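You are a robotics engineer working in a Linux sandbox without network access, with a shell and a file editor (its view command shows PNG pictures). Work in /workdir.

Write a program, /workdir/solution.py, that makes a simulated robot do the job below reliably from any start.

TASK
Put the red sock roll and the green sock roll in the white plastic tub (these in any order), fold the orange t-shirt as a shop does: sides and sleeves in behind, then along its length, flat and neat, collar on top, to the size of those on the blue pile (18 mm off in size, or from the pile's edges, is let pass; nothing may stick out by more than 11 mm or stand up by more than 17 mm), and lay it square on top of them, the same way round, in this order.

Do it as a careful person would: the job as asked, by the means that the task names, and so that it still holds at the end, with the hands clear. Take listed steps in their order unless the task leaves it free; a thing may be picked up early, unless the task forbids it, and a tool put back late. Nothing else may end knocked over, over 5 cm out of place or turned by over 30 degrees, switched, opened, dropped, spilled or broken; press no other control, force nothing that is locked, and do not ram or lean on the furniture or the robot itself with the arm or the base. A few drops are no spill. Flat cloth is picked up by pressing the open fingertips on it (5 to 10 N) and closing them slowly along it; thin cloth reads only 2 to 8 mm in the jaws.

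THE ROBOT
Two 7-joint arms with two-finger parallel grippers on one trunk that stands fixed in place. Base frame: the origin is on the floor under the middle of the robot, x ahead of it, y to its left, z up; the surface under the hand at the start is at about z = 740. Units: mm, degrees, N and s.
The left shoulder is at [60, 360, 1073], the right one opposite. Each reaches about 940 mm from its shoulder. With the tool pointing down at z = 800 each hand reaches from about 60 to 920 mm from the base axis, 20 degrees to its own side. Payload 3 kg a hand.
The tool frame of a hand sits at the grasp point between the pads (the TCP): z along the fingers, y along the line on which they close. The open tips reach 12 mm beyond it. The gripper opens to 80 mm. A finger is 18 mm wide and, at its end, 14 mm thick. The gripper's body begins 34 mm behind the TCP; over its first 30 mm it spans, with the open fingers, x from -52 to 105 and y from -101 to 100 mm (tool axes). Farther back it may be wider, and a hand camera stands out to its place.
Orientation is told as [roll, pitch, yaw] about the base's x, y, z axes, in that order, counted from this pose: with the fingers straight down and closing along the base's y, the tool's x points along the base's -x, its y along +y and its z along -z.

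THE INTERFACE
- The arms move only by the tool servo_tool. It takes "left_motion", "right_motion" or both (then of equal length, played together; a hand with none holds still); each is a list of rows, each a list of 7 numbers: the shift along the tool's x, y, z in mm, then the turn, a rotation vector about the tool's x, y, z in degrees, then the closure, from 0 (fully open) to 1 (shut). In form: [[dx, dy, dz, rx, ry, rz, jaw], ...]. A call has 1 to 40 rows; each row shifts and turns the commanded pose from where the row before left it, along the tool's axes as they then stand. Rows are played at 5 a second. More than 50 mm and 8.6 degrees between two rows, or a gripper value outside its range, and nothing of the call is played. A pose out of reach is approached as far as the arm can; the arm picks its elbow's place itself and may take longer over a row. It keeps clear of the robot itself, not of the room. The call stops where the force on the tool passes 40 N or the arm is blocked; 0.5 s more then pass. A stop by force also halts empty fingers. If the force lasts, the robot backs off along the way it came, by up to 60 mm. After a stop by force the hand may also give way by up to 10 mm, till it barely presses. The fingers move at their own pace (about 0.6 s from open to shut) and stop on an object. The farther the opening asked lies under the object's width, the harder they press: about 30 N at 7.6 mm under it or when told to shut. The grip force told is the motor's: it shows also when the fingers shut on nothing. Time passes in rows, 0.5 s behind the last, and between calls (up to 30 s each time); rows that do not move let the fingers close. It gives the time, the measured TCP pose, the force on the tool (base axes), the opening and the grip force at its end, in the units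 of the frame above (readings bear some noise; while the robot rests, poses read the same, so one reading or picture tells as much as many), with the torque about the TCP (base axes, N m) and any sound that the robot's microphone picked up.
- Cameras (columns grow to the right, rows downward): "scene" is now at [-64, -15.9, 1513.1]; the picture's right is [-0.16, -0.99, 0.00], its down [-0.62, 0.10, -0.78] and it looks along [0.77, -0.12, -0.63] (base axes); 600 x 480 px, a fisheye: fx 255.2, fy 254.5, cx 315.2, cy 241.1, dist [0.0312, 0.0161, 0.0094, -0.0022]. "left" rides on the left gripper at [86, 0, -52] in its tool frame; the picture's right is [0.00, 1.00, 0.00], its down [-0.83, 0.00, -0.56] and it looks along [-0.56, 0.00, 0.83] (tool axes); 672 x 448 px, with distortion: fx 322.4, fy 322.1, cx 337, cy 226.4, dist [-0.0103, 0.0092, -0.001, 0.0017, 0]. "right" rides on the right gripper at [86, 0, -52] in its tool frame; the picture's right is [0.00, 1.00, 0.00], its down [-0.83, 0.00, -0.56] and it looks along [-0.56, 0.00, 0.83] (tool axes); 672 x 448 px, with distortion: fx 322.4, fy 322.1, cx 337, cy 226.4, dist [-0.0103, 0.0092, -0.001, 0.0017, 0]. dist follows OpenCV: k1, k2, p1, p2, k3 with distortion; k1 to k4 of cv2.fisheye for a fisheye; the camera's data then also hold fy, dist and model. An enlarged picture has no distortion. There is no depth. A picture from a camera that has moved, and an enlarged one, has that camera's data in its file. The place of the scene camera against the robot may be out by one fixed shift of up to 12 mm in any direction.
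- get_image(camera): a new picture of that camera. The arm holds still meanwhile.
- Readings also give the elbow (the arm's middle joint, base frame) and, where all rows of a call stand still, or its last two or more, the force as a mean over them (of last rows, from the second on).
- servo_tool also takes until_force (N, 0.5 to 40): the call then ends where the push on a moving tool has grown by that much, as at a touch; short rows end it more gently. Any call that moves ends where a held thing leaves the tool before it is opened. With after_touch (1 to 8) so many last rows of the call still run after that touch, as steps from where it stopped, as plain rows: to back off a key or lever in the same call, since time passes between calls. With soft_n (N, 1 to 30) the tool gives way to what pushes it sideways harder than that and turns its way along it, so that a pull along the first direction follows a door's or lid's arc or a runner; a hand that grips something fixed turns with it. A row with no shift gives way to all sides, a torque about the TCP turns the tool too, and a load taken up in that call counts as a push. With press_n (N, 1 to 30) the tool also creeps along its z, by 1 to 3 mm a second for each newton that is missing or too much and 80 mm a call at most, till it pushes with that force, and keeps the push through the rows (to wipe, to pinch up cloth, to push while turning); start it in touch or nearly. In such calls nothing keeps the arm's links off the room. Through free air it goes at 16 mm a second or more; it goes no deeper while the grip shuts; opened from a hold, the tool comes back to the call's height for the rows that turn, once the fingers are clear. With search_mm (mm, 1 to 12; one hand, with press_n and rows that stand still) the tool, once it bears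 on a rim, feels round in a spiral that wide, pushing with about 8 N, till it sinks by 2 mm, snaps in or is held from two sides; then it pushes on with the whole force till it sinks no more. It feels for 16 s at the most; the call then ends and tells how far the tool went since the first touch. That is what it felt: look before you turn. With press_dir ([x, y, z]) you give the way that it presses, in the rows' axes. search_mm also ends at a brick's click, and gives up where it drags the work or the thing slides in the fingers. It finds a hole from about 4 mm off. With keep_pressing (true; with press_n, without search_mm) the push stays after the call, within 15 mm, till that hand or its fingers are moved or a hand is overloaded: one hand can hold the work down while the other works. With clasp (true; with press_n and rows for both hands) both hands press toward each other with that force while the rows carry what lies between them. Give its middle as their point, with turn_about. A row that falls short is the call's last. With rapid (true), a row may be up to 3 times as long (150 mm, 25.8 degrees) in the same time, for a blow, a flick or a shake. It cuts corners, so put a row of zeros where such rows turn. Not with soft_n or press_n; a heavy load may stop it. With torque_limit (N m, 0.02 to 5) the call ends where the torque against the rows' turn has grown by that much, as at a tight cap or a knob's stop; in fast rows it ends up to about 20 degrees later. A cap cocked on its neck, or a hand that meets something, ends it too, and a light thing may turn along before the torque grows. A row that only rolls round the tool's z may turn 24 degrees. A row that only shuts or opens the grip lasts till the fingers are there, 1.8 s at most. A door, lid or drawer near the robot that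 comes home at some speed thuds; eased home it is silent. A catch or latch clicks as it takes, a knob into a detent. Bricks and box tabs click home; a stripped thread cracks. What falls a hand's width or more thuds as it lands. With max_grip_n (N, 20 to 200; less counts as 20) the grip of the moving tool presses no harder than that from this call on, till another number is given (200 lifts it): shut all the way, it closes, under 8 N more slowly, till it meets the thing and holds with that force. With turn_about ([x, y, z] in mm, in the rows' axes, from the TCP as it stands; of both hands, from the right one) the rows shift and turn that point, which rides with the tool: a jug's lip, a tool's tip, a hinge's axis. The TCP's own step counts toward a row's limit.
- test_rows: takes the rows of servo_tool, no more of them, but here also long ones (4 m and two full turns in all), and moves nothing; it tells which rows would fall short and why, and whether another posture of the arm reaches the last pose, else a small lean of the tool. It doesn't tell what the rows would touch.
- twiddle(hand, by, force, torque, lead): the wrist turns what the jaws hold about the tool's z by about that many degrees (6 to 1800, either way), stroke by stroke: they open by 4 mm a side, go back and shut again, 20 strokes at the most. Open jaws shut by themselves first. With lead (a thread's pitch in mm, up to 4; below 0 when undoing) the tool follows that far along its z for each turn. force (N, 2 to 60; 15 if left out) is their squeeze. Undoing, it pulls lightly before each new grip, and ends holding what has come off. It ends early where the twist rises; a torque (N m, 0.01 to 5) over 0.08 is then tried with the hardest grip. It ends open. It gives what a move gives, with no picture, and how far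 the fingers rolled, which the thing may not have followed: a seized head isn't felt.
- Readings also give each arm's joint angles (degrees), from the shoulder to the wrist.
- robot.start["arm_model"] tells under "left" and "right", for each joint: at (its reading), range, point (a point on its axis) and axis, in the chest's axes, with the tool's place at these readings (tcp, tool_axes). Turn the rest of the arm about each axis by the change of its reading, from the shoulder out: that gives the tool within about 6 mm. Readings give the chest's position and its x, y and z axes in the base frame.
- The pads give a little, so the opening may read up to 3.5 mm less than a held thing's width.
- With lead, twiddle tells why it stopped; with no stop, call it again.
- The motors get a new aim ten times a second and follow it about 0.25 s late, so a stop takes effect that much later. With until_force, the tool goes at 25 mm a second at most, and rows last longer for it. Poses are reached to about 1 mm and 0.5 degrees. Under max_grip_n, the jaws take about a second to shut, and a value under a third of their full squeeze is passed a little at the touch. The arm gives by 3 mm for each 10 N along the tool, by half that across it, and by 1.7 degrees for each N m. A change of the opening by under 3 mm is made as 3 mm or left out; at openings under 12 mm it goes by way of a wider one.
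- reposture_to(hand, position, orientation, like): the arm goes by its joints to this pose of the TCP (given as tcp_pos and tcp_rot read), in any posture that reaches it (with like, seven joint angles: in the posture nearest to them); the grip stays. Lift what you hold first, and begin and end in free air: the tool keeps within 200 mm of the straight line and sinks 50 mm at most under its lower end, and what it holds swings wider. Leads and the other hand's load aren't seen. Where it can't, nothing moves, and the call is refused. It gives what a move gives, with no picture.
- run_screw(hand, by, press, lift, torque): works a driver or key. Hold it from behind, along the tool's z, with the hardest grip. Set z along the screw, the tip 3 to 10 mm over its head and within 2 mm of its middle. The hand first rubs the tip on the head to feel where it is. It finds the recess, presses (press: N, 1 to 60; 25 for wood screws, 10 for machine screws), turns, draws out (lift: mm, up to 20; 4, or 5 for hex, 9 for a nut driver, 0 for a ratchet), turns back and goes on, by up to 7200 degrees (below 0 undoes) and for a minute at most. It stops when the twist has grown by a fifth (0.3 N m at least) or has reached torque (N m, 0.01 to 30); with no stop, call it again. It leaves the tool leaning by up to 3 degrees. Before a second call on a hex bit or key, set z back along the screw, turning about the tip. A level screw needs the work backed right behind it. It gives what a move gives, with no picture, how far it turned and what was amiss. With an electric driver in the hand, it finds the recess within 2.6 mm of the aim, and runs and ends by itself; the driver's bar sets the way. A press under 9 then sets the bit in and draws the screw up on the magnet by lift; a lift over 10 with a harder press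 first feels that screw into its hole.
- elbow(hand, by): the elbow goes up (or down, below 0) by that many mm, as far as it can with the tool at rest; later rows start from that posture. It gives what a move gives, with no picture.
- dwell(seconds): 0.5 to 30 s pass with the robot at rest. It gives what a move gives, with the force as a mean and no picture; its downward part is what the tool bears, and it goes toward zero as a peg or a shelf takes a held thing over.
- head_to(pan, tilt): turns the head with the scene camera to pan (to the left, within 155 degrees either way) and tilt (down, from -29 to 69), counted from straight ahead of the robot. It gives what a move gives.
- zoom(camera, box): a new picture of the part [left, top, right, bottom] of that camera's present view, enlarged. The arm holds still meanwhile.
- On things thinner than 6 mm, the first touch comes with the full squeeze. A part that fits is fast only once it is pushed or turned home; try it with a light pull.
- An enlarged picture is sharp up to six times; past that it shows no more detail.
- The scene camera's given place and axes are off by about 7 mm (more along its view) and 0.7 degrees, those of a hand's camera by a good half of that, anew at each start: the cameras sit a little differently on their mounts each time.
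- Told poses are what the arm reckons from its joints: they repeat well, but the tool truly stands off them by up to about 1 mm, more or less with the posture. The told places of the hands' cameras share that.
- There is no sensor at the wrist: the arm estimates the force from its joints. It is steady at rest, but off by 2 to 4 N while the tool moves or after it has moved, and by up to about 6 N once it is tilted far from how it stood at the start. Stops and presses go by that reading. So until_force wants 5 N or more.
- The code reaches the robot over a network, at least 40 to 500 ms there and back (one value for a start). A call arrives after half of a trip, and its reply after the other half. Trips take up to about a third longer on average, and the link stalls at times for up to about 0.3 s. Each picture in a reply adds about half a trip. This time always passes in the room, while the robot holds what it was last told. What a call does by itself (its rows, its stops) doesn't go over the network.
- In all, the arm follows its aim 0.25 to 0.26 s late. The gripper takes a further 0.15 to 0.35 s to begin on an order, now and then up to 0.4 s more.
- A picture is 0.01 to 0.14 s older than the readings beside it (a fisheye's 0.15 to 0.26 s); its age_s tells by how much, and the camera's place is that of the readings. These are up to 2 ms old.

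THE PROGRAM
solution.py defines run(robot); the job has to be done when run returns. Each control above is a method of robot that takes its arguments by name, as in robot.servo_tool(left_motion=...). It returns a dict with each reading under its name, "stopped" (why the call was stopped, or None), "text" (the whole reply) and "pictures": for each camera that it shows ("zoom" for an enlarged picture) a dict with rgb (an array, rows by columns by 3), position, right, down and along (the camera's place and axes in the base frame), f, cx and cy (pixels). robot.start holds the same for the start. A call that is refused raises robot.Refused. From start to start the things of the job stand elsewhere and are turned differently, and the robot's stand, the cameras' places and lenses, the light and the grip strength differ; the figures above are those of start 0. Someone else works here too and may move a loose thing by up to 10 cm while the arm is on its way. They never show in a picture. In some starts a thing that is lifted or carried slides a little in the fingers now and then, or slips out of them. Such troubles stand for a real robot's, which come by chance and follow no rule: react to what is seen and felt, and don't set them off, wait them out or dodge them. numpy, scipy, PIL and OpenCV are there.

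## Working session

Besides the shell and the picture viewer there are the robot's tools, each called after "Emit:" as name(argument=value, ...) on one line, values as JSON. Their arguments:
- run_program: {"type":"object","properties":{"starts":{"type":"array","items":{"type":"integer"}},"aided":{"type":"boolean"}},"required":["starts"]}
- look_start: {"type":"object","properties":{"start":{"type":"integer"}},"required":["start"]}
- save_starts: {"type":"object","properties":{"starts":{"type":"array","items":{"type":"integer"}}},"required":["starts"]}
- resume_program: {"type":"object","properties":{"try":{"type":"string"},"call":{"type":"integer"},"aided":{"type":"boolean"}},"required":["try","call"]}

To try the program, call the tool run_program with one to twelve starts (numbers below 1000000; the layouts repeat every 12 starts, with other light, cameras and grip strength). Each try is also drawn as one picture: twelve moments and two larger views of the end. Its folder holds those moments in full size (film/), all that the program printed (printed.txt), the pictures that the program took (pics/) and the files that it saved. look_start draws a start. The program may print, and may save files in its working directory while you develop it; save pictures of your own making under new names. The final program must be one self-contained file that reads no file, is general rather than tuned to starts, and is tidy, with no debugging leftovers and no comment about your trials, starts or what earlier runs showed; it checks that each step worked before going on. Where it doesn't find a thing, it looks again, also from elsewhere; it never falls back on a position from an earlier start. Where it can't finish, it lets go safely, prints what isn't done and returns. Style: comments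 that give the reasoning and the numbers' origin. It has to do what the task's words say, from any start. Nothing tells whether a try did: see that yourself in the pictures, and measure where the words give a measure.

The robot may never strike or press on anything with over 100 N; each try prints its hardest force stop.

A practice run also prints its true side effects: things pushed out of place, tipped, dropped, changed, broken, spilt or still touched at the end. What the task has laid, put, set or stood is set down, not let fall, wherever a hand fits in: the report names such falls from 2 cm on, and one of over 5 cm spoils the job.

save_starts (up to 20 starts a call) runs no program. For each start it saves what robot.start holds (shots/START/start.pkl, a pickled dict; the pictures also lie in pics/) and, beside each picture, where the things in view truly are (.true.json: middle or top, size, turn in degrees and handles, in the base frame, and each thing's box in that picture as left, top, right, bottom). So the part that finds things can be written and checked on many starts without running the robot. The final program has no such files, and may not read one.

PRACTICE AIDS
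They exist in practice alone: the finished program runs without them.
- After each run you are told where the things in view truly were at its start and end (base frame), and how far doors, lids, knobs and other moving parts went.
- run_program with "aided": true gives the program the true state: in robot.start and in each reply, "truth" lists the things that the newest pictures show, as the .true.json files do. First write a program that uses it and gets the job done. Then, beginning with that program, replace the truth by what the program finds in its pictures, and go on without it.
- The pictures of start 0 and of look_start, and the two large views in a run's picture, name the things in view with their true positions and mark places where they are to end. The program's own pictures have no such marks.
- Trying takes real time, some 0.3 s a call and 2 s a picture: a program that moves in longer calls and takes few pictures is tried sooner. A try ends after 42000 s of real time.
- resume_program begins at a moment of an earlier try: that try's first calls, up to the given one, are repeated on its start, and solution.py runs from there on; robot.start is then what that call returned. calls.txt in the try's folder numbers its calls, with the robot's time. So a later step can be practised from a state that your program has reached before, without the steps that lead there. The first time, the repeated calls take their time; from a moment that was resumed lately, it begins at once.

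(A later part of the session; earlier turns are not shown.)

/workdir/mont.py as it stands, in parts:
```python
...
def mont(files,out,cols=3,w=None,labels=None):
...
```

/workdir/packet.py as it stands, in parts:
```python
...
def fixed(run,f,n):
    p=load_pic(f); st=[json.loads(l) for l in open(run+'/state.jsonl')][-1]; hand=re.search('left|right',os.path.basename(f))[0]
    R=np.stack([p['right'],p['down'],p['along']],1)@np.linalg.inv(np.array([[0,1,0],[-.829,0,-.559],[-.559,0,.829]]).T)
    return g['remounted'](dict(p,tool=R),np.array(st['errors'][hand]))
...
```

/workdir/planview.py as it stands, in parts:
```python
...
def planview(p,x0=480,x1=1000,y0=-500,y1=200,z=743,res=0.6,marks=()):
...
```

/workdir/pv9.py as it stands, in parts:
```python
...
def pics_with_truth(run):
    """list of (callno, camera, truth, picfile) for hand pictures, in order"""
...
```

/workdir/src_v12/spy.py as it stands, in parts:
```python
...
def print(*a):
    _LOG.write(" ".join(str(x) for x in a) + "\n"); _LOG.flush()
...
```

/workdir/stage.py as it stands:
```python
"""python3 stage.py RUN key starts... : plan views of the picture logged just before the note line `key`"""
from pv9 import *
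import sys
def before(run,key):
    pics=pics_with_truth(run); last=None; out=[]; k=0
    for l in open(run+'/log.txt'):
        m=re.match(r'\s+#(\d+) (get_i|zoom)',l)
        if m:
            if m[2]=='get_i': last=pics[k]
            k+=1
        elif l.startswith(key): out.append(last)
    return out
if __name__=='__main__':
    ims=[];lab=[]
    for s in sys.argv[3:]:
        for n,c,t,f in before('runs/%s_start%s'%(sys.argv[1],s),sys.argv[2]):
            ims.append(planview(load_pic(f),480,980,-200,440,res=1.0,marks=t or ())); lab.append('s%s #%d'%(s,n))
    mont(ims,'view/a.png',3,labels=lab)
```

View /workdir/view/a.png

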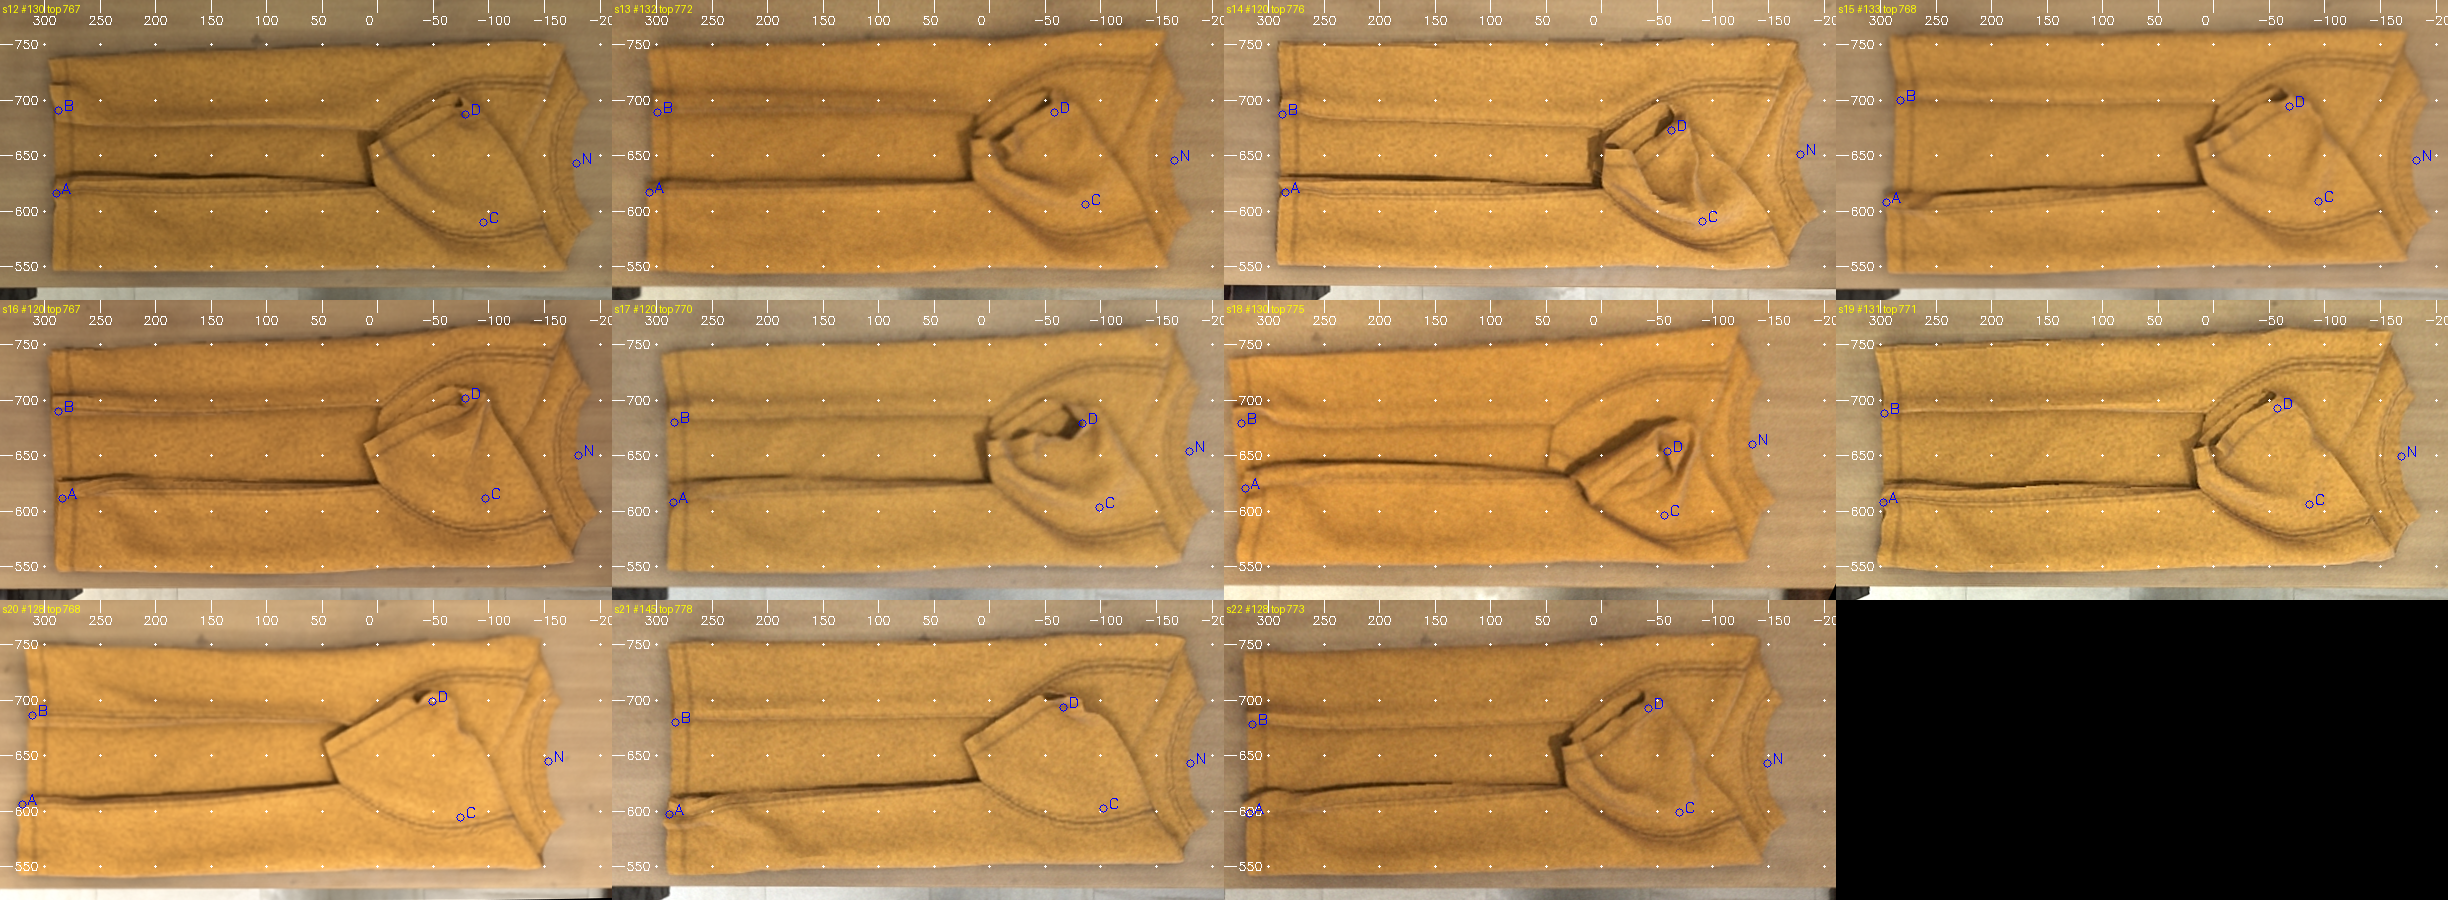

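```bash
cd /workdir; python3 - <<'E'
from packet import *
run='runs/025_start20'
P=pics_with_truth(run)
f=[p for p in P if p[0]==249][0]
pic=fixed(run,f[3],249)
m=g['coloured'](pic,'orange'); im=pic['rgb'].copy(); im2=im.copy(); im2[m>0]=(255,0,255)
ims=[im,im2]; lab=['raw','orange']
S=g['Sight'](pic,746,534); print(len(S.points)*2.25,S.points.min(0),S.points.max(0))
for s in (13,15,18,19):
    run='runs/025_start%d'%s; b=before(run,'pile')[0]
    ims.append(planview(fixed(run,b[3],b[0]),540,840,-370,-70,z=779,res=0.66)); lab.append(str(s))
mont(ims,'view/a.png',3,labels=lab)
E
grep -h "^far fold" runs/025_start*/log.txt; cat layouts.py
```

```text
4279.5 [ 542.5 -838.5] [ 646.  -778.5]
far fold [105.0, 60.0] [109.0, 457.0] [[ 921.3 -130.7] 97.3 m0.0] 152.058 67.486 [554.0, -104.0]
far fold [107.0, 60.0] [109.0, 463.0] [[ 917.7 -109.6] 97.6 m0.0] 146.899 61.987 [550.0, -94.0]
far fold [96.0, 60.0] [106.0, 464.0] [[ 920.7 -128.2] 97.3 m0.0] 145.635 64.819 [561.0, -112.0]
far fold [108.0, 60.0] [107.0, 461.0] [[ 916.6 -127.3] 97.6 m0.0] 144.855 59.989 [550.0, -104.0]
far fold [105.0, 60.0] [110.0, 459.0] [[ 920.1 -128.5] 97.3 m0.0] 154.244 69.177 [552.0, -112.0]
far fold [102.0, 60.0] [107.0, 463.0] [[ 912.7 -125.6] 97.3 m0.0] 142.456 59.962 [550.0, -112.0]
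far fold [97.0, 60.0] [105.0, 465.0] [[894.1  -9.5] 93.6 m0.0] 130.004 64.13 [552.0, 28.0]
far fold [106.0, 60.0] [110.0, 465.0] [[ 918.  -121.5] 97.1 m0.0] 146.816 62.538 [550.0, -98.0]
far fold [98.0, 60.0] [104.0, 463.0] [[911.9 -92.5] 96.7 m0.0] 147.675 63.189 [551.0, -73.0]
far fold [104.0, 60.0] [97.0, 462.0] [[ 913.3 -130.4] 96.8 m0.0] 141.29 49.508 [550.0, -97.0]
far fold [105.0, 60.0] [101.0, 466.0] [[918.6 -80.9] 98.0 m0.0] 152.368 59.499 [550.0, -59.0]
far fold [112.0, 60.0] [105.0, 454.0] [[ 917.5 -134.1] 96.0 m0.0] 145.811 58.003 [550.0, -93.0]
import json, numpy as np
key={'red sock roll':'red','green sock roll':'green','tub':'tub','basket':'basket','pile':'blue'}
L={}
for s in range(12):
    T=[]
    for cam in ('scene','left','right'): T+=json.load(open(f'/workdir/shots/{s}/pics/000_{cam}.true.json'))['things']
    L[s]={}
    for n,k in key.items():
        t=sorted([t for t in T if k in t['name']],key=lambda t:-t.get('centre',t.get('top'))[2])
        if t: L[s][n]=(*t[0].get('centre',t[0].get('top'))[:2],t[0]['yaw'])
    if s==0: T0=T
if __name__=='__main__':
    for t in T0[:8]: print(json.dumps(t)[:500])
    for s in L: print(s,' '.join('%s %s'%(n[:3],np.round(v).astype(int).tolist()) for n,v in L[s].items()))
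```

View /workdir/view/a.png

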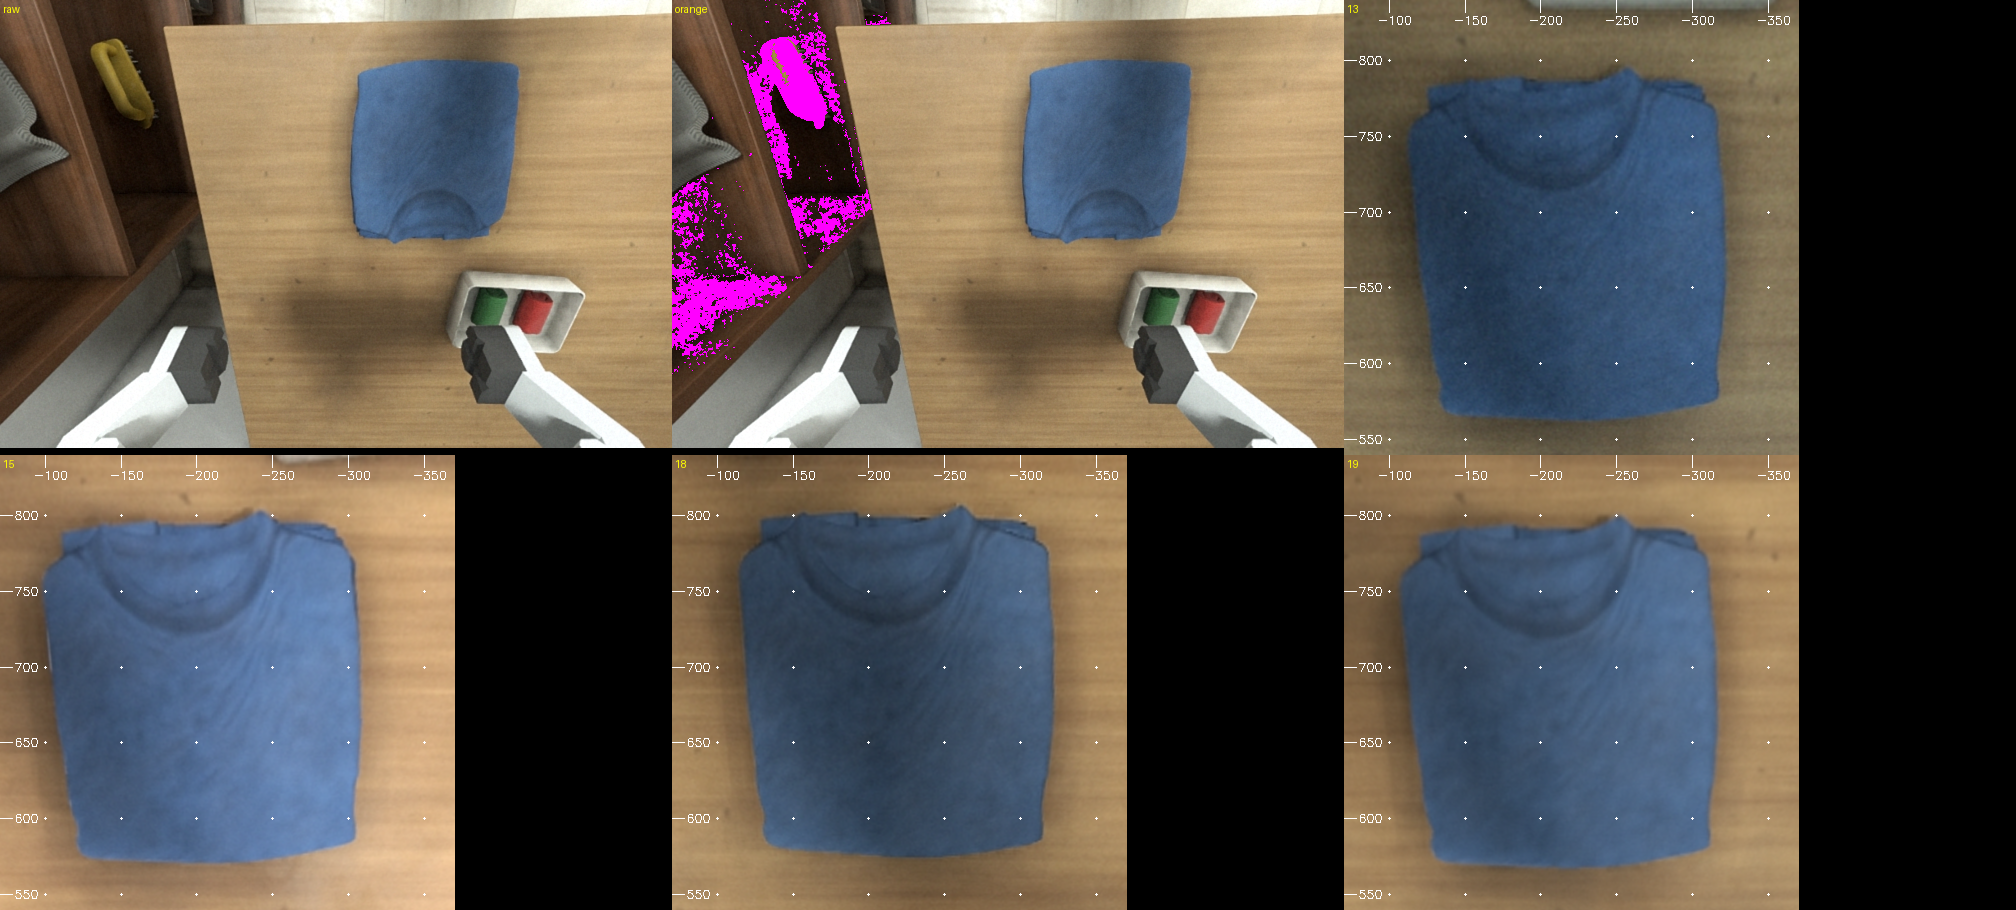

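```bash
cd /workdir; ls; wc -l src/*.py
```

```text
__pycache__
build.sh
colstat.py
dev.py
ed.py
fake.py
hm2.py
hm3.py
hm4.py
hmap.py
kin.py
layouts.py
mkstate.py
mont.py
packet.py
pics
pk.py
pk2.py
planview.py
pv9.py
runs
shots
show.py
sim
solution.py
src
src_v1
src_v10
src_v11
src_v12
src_v2
src_v3
src_v4
src_v5
src_v6
src_v7
src_v8
src_v9
stage.py
start0
t1.py
t_clash.py
t_e.py
t_edges.py
t_face.py
t_face2.py
t_fail.py
t_fake7.py
t_find.py
t_fit.py
t_hang.py
t_neat.py
t_p.py
t_probe.py
t_reach.py
t_sock.py
t_sock2.py
t_tub.py
t_wood.py
view
    76 src/a_head.py
   197 src/b_arms.py
   117 src/base0.py
   254 src/c_vision.py
   197 src/d_cell.py
   139 src/e_socks.py
   141 src/f_outline.py
   114 src/g_cloth.py
   229 src/h_open.py
   262 src/i_fold.py
    94 src/j_run.py
    64 src/spy.py
     1 src/starts.py
     3 src/state.py
    16 src/x1.py
    49 src/x10.py
    47 src/x11.py
    23 src/x12.py
    37 src/x13.py
    29 src/x14.py
    50 src/x15.py
    78 src/x16.py
    38 src/x17.py
    56 src/x18.py
    61 src/x19.py
    19 src/x2.py
   114 src/x20.py
    36 src/x3.py
    58 src/x4.py
    32 src/x5.py
    43 src/x6.py
    45 src/x7.py
    47 src/x8.py
    74 src/x9.py
  2840 total
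```

```bash
cd /workdir; cat src/a_head.py src/b_arms.py
```

```text
"""Put two sock rolls in the tub, fold the orange t-shirt and lay it on the blue pile."""
import cv2
import numpy as np
from scipy.ndimage import binary_fill_holes, map_coordinates
from scipy.optimize import least_squares
from scipy.spatial.transform import Rotation

HANDS = ("left", "right")
OTHER = {"left": "right", "right": "left"}
SIDE = {"left": 1.0, "right": -1.0}           # sign of the arm's side along the base's y

TABLE = 740.0                                 # height of the top, from the robot's description
TIPS = 12.0                                   # the finger tips reach this far beyond the TCP
SHUT = 0.0                                    # jaw openings are given in mm throughout
OPEN = 80.0


class Trouble(Exception):
    """A step did not work and there is no safe way to go on with it."""


class Lost(Exception):
    """The shirt is out of reach for good."""


def unit(v):
    v = np.asarray(v, float)
    return v / (np.linalg.norm(v) + 1e-9)


def heading(degrees):
    return np.array([np.cos(np.radians(degrees)), np.sin(np.radians(degrees))])


def bearing(v):
    return float(np.degrees(np.arctan2(v[1], v[0])))


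def across(v):
    """The flat vector a quarter turn to the left of v."""
    return np.array([-v[1], v[0]], float)


def wrap(degrees, period=360.0):
    return (degrees + period / 2) % period - period / 2


class Box:
    """An upright box on the table: middle, bearing of its length, length, width, top height."""

    def __init__(self, middle, turn, length, width, top):
        self.middle, self.turn = np.asarray(middle, float), turn
        self.length, self.width, self.top = length, width, top

    def moved(self, middle, turn):
        return Box(middle, turn, self.length, self.width, self.top)

    def turned_like(self, turn):
        """The same box, with the side that points nearest to that bearing counted as its length."""
        quarters = round((turn - self.turn) / 90)
        sides = (self.width, self.length) if quarters % 2 else (self.length, self.width)
        return Box(self.middle, self.turn + 90 * quarters, *sides, self.top)

    def local(self, points):
        d = np.asarray(points, float)[..., :2] - self.middle
        return d @ heading(self.turn), d @ across(heading(self.turn))

    def gap(self, points):
        """Flat distance of points from the box, below zero inside it."""
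        a, b = self.local(points)
        a, b = np.abs(a) - self.length / 2, np.abs(b) - self.width / 2
        return np.hypot(np.maximum(a, 0), np.maximum(b, 0)) + np.minimum(np.maximum(a, b), 0)

    def corners(self):
        a, b = heading(self.turn) * self.length / 2, across(heading(self.turn)) * self.width / 2
        return self.middle + np.array([a + b, a - b, -a - b, -a + b])


# ---------------------------------------------------------------- arms
# A pose is [x, y, z, yaw, lean x, lean y, opening]. The place is that between the finger tips.
# The fingers point down, are turned by yaw about the vertical, and their tips are then swung by
# the lean (degrees) toward that flat direction. Unlike a rotation matrix this keeps count of
# which way round the wrist is wound. The camera is on the side opposite to heading(yaw).

DOWN = np.diag([-1.0, 1.0, -1.0])             # tool axes with the fingers down and yaw 0
ROW_SHIFT, ROW_TURN = 47.0, 8.3               # just under the limits of a row, 50 mm and 8.6 degrees
# From the arm model: the wrist centre lies 219 mm behind the tips and 88 mm to the side, and is
# 719 mm from the shoulder with the elbow straight. The margin keeps the elbow a little bent.
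WRIST_BACK, WRIST_ASIDE, WRIST_REACH = 219.0, 88.0, 706.0


def shoulder(hand):
    return np.array([60.0, 360.0 * SIDE[hand], 1073.0])


def pose(xy, z, yaw=0.0, opening=OPEN, lean=(0.0, 0.0)):
    return np.array([xy[0], xy[1], z, yaw, lean[0], lean[1], opening], float)


def changed(p, xy=None, z=None, yaw=None, opening=None, lean=None):
    """A copy of pose p with the named parts replaced."""
    return pose(p[:2] if xy is None else xy, p[2] if z is None else z, p[3] if yaw is None else yaw,
                p[6] if opening is None else opening, p[4:6] if lean is None else lean)


def swing(lean):
    return Rotation.from_rotvec([lean[1], -lean[0], 0.0], degrees=True).as_matrix()


def tool_axes(p):
    return swing(p[4:6]) @ Rotation.from_euler("z", p[3], degrees=True).as_matrix() @ DOWN


def tcp(p):
    return p[:3] - TIPS * tool_axes(p)[:, 2]


def drawn_back(p, distance):
    """Pose p, drawn back along its fingers."""
    return np.r_[p[:3] - distance * tool_axes(p)[:, 2], p[3:]]


def touching(p, level=TABLE):
    """Pose p at the height at which the lowest corner of its fingers, 18 by 14 mm, meets the level."""
    axes = tool_axes(p)
    return changed(p, z=level + 9 * abs(axes[2, 0]) + (p[6] / 2 + 14) * abs(axes[2, 1]))


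def wrist_distance(hand, p):
    along = tool_axes(p)[:, 2]
    out = p[:3] - WRIST_BACK * along - shoulder(hand)
    return np.linalg.norm(out - WRIST_ASIDE * unit(out - (out @ along) * along))


def reachable(hand, p, front=0.0):
    """Pose p, leaned away from the shoulder as the arm's length needs.

    It is raised if the gripper's body would then touch the table, which begins at x = front.
    """
    away = unit(p[:2] - shoulder(hand)[:2])
    for extra in range(71):
        q = changed(p, lean=p[4:6] + extra * away)
        if wrist_distance(hand, q) <= WRIST_REACH:
            body = body_points(q)
            return changed(q, z=q[2] + TABLE + 4 - body[body[:, 0] > front - 25, 2].min(initial=TABLE + 4))
    raise Trouble("the %s hand cannot reach %s" % (hand, np.round(p[:3])))


def yaw_fits(hand, xy, yaw):
    """The last joint turns 209 degrees one way and 119 the other, counted from the arm's plane."""
    turn = (yaw - bearing(np.asarray(xy) - shoulder(hand)[:2])) * SIDE[hand]
    return -197.0 < turn < 107.0


# The underside of the gripper's body and of its camera, in the tool's axes.
BODY = np.array([(x, y, -34.0) for x in (-34, 0, 34) for y in np.linspace(-101, 101, 9)]
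                + [(-52, y, -50.0) for y in (-40, 0, 40)]
                + [(x, y, -34.0) for x in (65, 85, 105) for y in (-25, 0, 25)])


def body_points(p):
    return tcp(p) + BODY @ tool_axes(p).T


def clearance(p, boxes):
    """Least distance of the hand, but for its tips, from the table and from the boxes on it."""
    fingers = [(x, s * (p[6] / 2 + d), z) for x in (-10, 10) for s in (-1, 1) for d, z in ((16, 0.0), (32, -22.0))]
    points = tcp(p) + np.vstack([BODY, fingers]) @ tool_axes(p).T
    least = points[:, 2].min() - TABLE
    for box in boxes:
        least = min(least, np.maximum(box.gap(points), points[:, 2] - box.top).min())
    return least


class Arms:
    """Moves both hands through poses given in the base frame."""

    def __init__(self, robot):
        self.robot = robot
        self.now = robot.start
        self.front = 0.0                      # x of the table's front edge, once it is known
        self.yaw = {h: 0.0 for h in HANDS}
        self.opening = {h: min(self.width(h), OPEN) for h in HANDS}

    def width(self, hand):
        return self.now[hand + "_width"]

    def force(self, hand):
        return np.array(self.now[hand + "_ft_force"], float)

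    def holds(self, hand):
        """Cloth reads 2 to 8 mm in shut jaws, empty ones read 0."""
        return self.opening[hand] == SHUT and self.width(hand) > 0.8

    def at(self, hand):
        """The measured pose, with the opening last asked for."""
        axes = Rotation.from_euler("xyz", self.now[hand + "_tcp_rot"], degrees=True).as_matrix() @ DOWN
        lean = unit(axes[:2, 2]) * np.degrees(np.arccos(np.clip(-axes[2, 2], -1, 1)))
        yaw = bearing((swing(lean).T @ axes @ DOWN)[:2, 0])
        yaw = self.yaw[hand] + wrap(yaw - self.yaw[hand])
        return np.array([*(self.now[hand + "_tcp_pos"] + TIPS * axes[:, 2]), yaw, *lean, self.opening[hand]])

    def _rows(self, hand, poses):
        rows, last = [], self.at(hand)
        for p in poses:
            axes = tool_axes(last)
            turn = Rotation.from_matrix(axes.T @ tool_axes(p)).as_rotvec(degrees=True)
            rows.append([float(v) for v in (*(axes.T @ (tcp(p) - tcp(last))), *turn, np.clip(1 - p[6] / OPEN, 0, 1))])
            last = p
        return rows

    def _leg(self, begin, end, rows, speed):
        """Equal steps for all hands from one set of poses to the next, each within a row's limits."""
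        for hand in begin:
            rows = max(rows, int(np.ceil(np.linalg.norm(end[hand][:3] - begin[hand][:3]) / speed)))
        while True:
            steps = {}
            for hand in begin:
                line = [begin[hand] + (end[hand] - begin[hand]) * k / rows for k in range(rows + 1)]
                steps[hand] = [line[0]] + [reachable(hand, p, self.front) for p in line[1:]]
            turn = max(np.degrees(Rotation.from_matrix(tool_axes(p).T @ tool_axes(q)).magnitude())
                       for s in steps.values() for p, q in zip(s, s[1:]))
            wound = max(abs(end[h][3] - begin[h][3]) / rows for h in begin)
            if max(turn, wound) <= ROW_TURN or rows > 60:
                return {hand: s[1:] for hand, s in steps.items()}
            rows += 1

    def go(self, *legs, **options):
        """Play legs, each {hand: pose} with an optional "speed" (mm a row) or least number of "rows".

        A hand that a leg does not name stays where it is. Returns False if a call was cut short.
        """
        hands = [h for h in HANDS if any(h in leg for leg in legs)]
        path = {h: [] for h in hands}
        last = {h: self.at(h) for h in hands}
        for leg in legs:
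            end = {h: leg.get(h, last[h]) for h in hands}
            steps = self._leg(last, end, leg.get("rows", 1), leg.get("speed", ROW_SHIFT))
            for hand in hands:
                path[hand] += steps[hand]
                last[hand] = steps[hand][-1]
        for k in range(0, len(path[hands[0]]), 40):
            part = {h: path[h][k:k + 40] for h in hands}
            try:
                self.now = self.robot.servo_tool(**{h + "_motion": self._rows(h, part[h]) for h in hands}, **options)
            except self.robot.Refused as refusal:
                raise Trouble("a move was refused: %s" % refusal) from None
            off = {h: np.linalg.norm([tcp(p) - self.now[h + "_tcp_pos"] for p in part[h]], axis=1) for h in hands}
            cut = bool(self.now["stopped"]) or "out of reach" in self.now["text"]
            reached = int(np.argmin(sum(off.values()))) if cut else -1
            for hand in hands:
                self.yaw[hand], self.opening[hand] = part[hand][reached][3], round(part[hand][reached][6], 3)
            if cut:
                return False
        return True

    def must(self, *legs, **options):
        if not self.go(*legs, **options):
            raise Trouble("a move was cut short: %s" % (self.now["stopped"] or "out of reach"))

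    def reposture(self, hand, p, like):
        """Take an empty hand through free air to pose p, in the posture nearest to those joint angles."""
        angles = Rotation.from_matrix(tool_axes(p) @ DOWN).as_euler("xyz", degrees=True)
        try:
            self.now = self.robot.reposture_to(hand=hand, position=tcp(p).tolist(), orientation=angles.tolist(), like=like)
            self.yaw[hand] = p[3]
        except self.robot.Refused:
            self.must({hand: changed(p, opening=self.opening[hand])})

    def raise_elbows(self, hands=HANDS):
        """The elbows drift from move to move. At their highest they leave the most room between the arms."""
        for hand in hands:
            self.now = self.robot.elbow(hand=hand, by=200)
```

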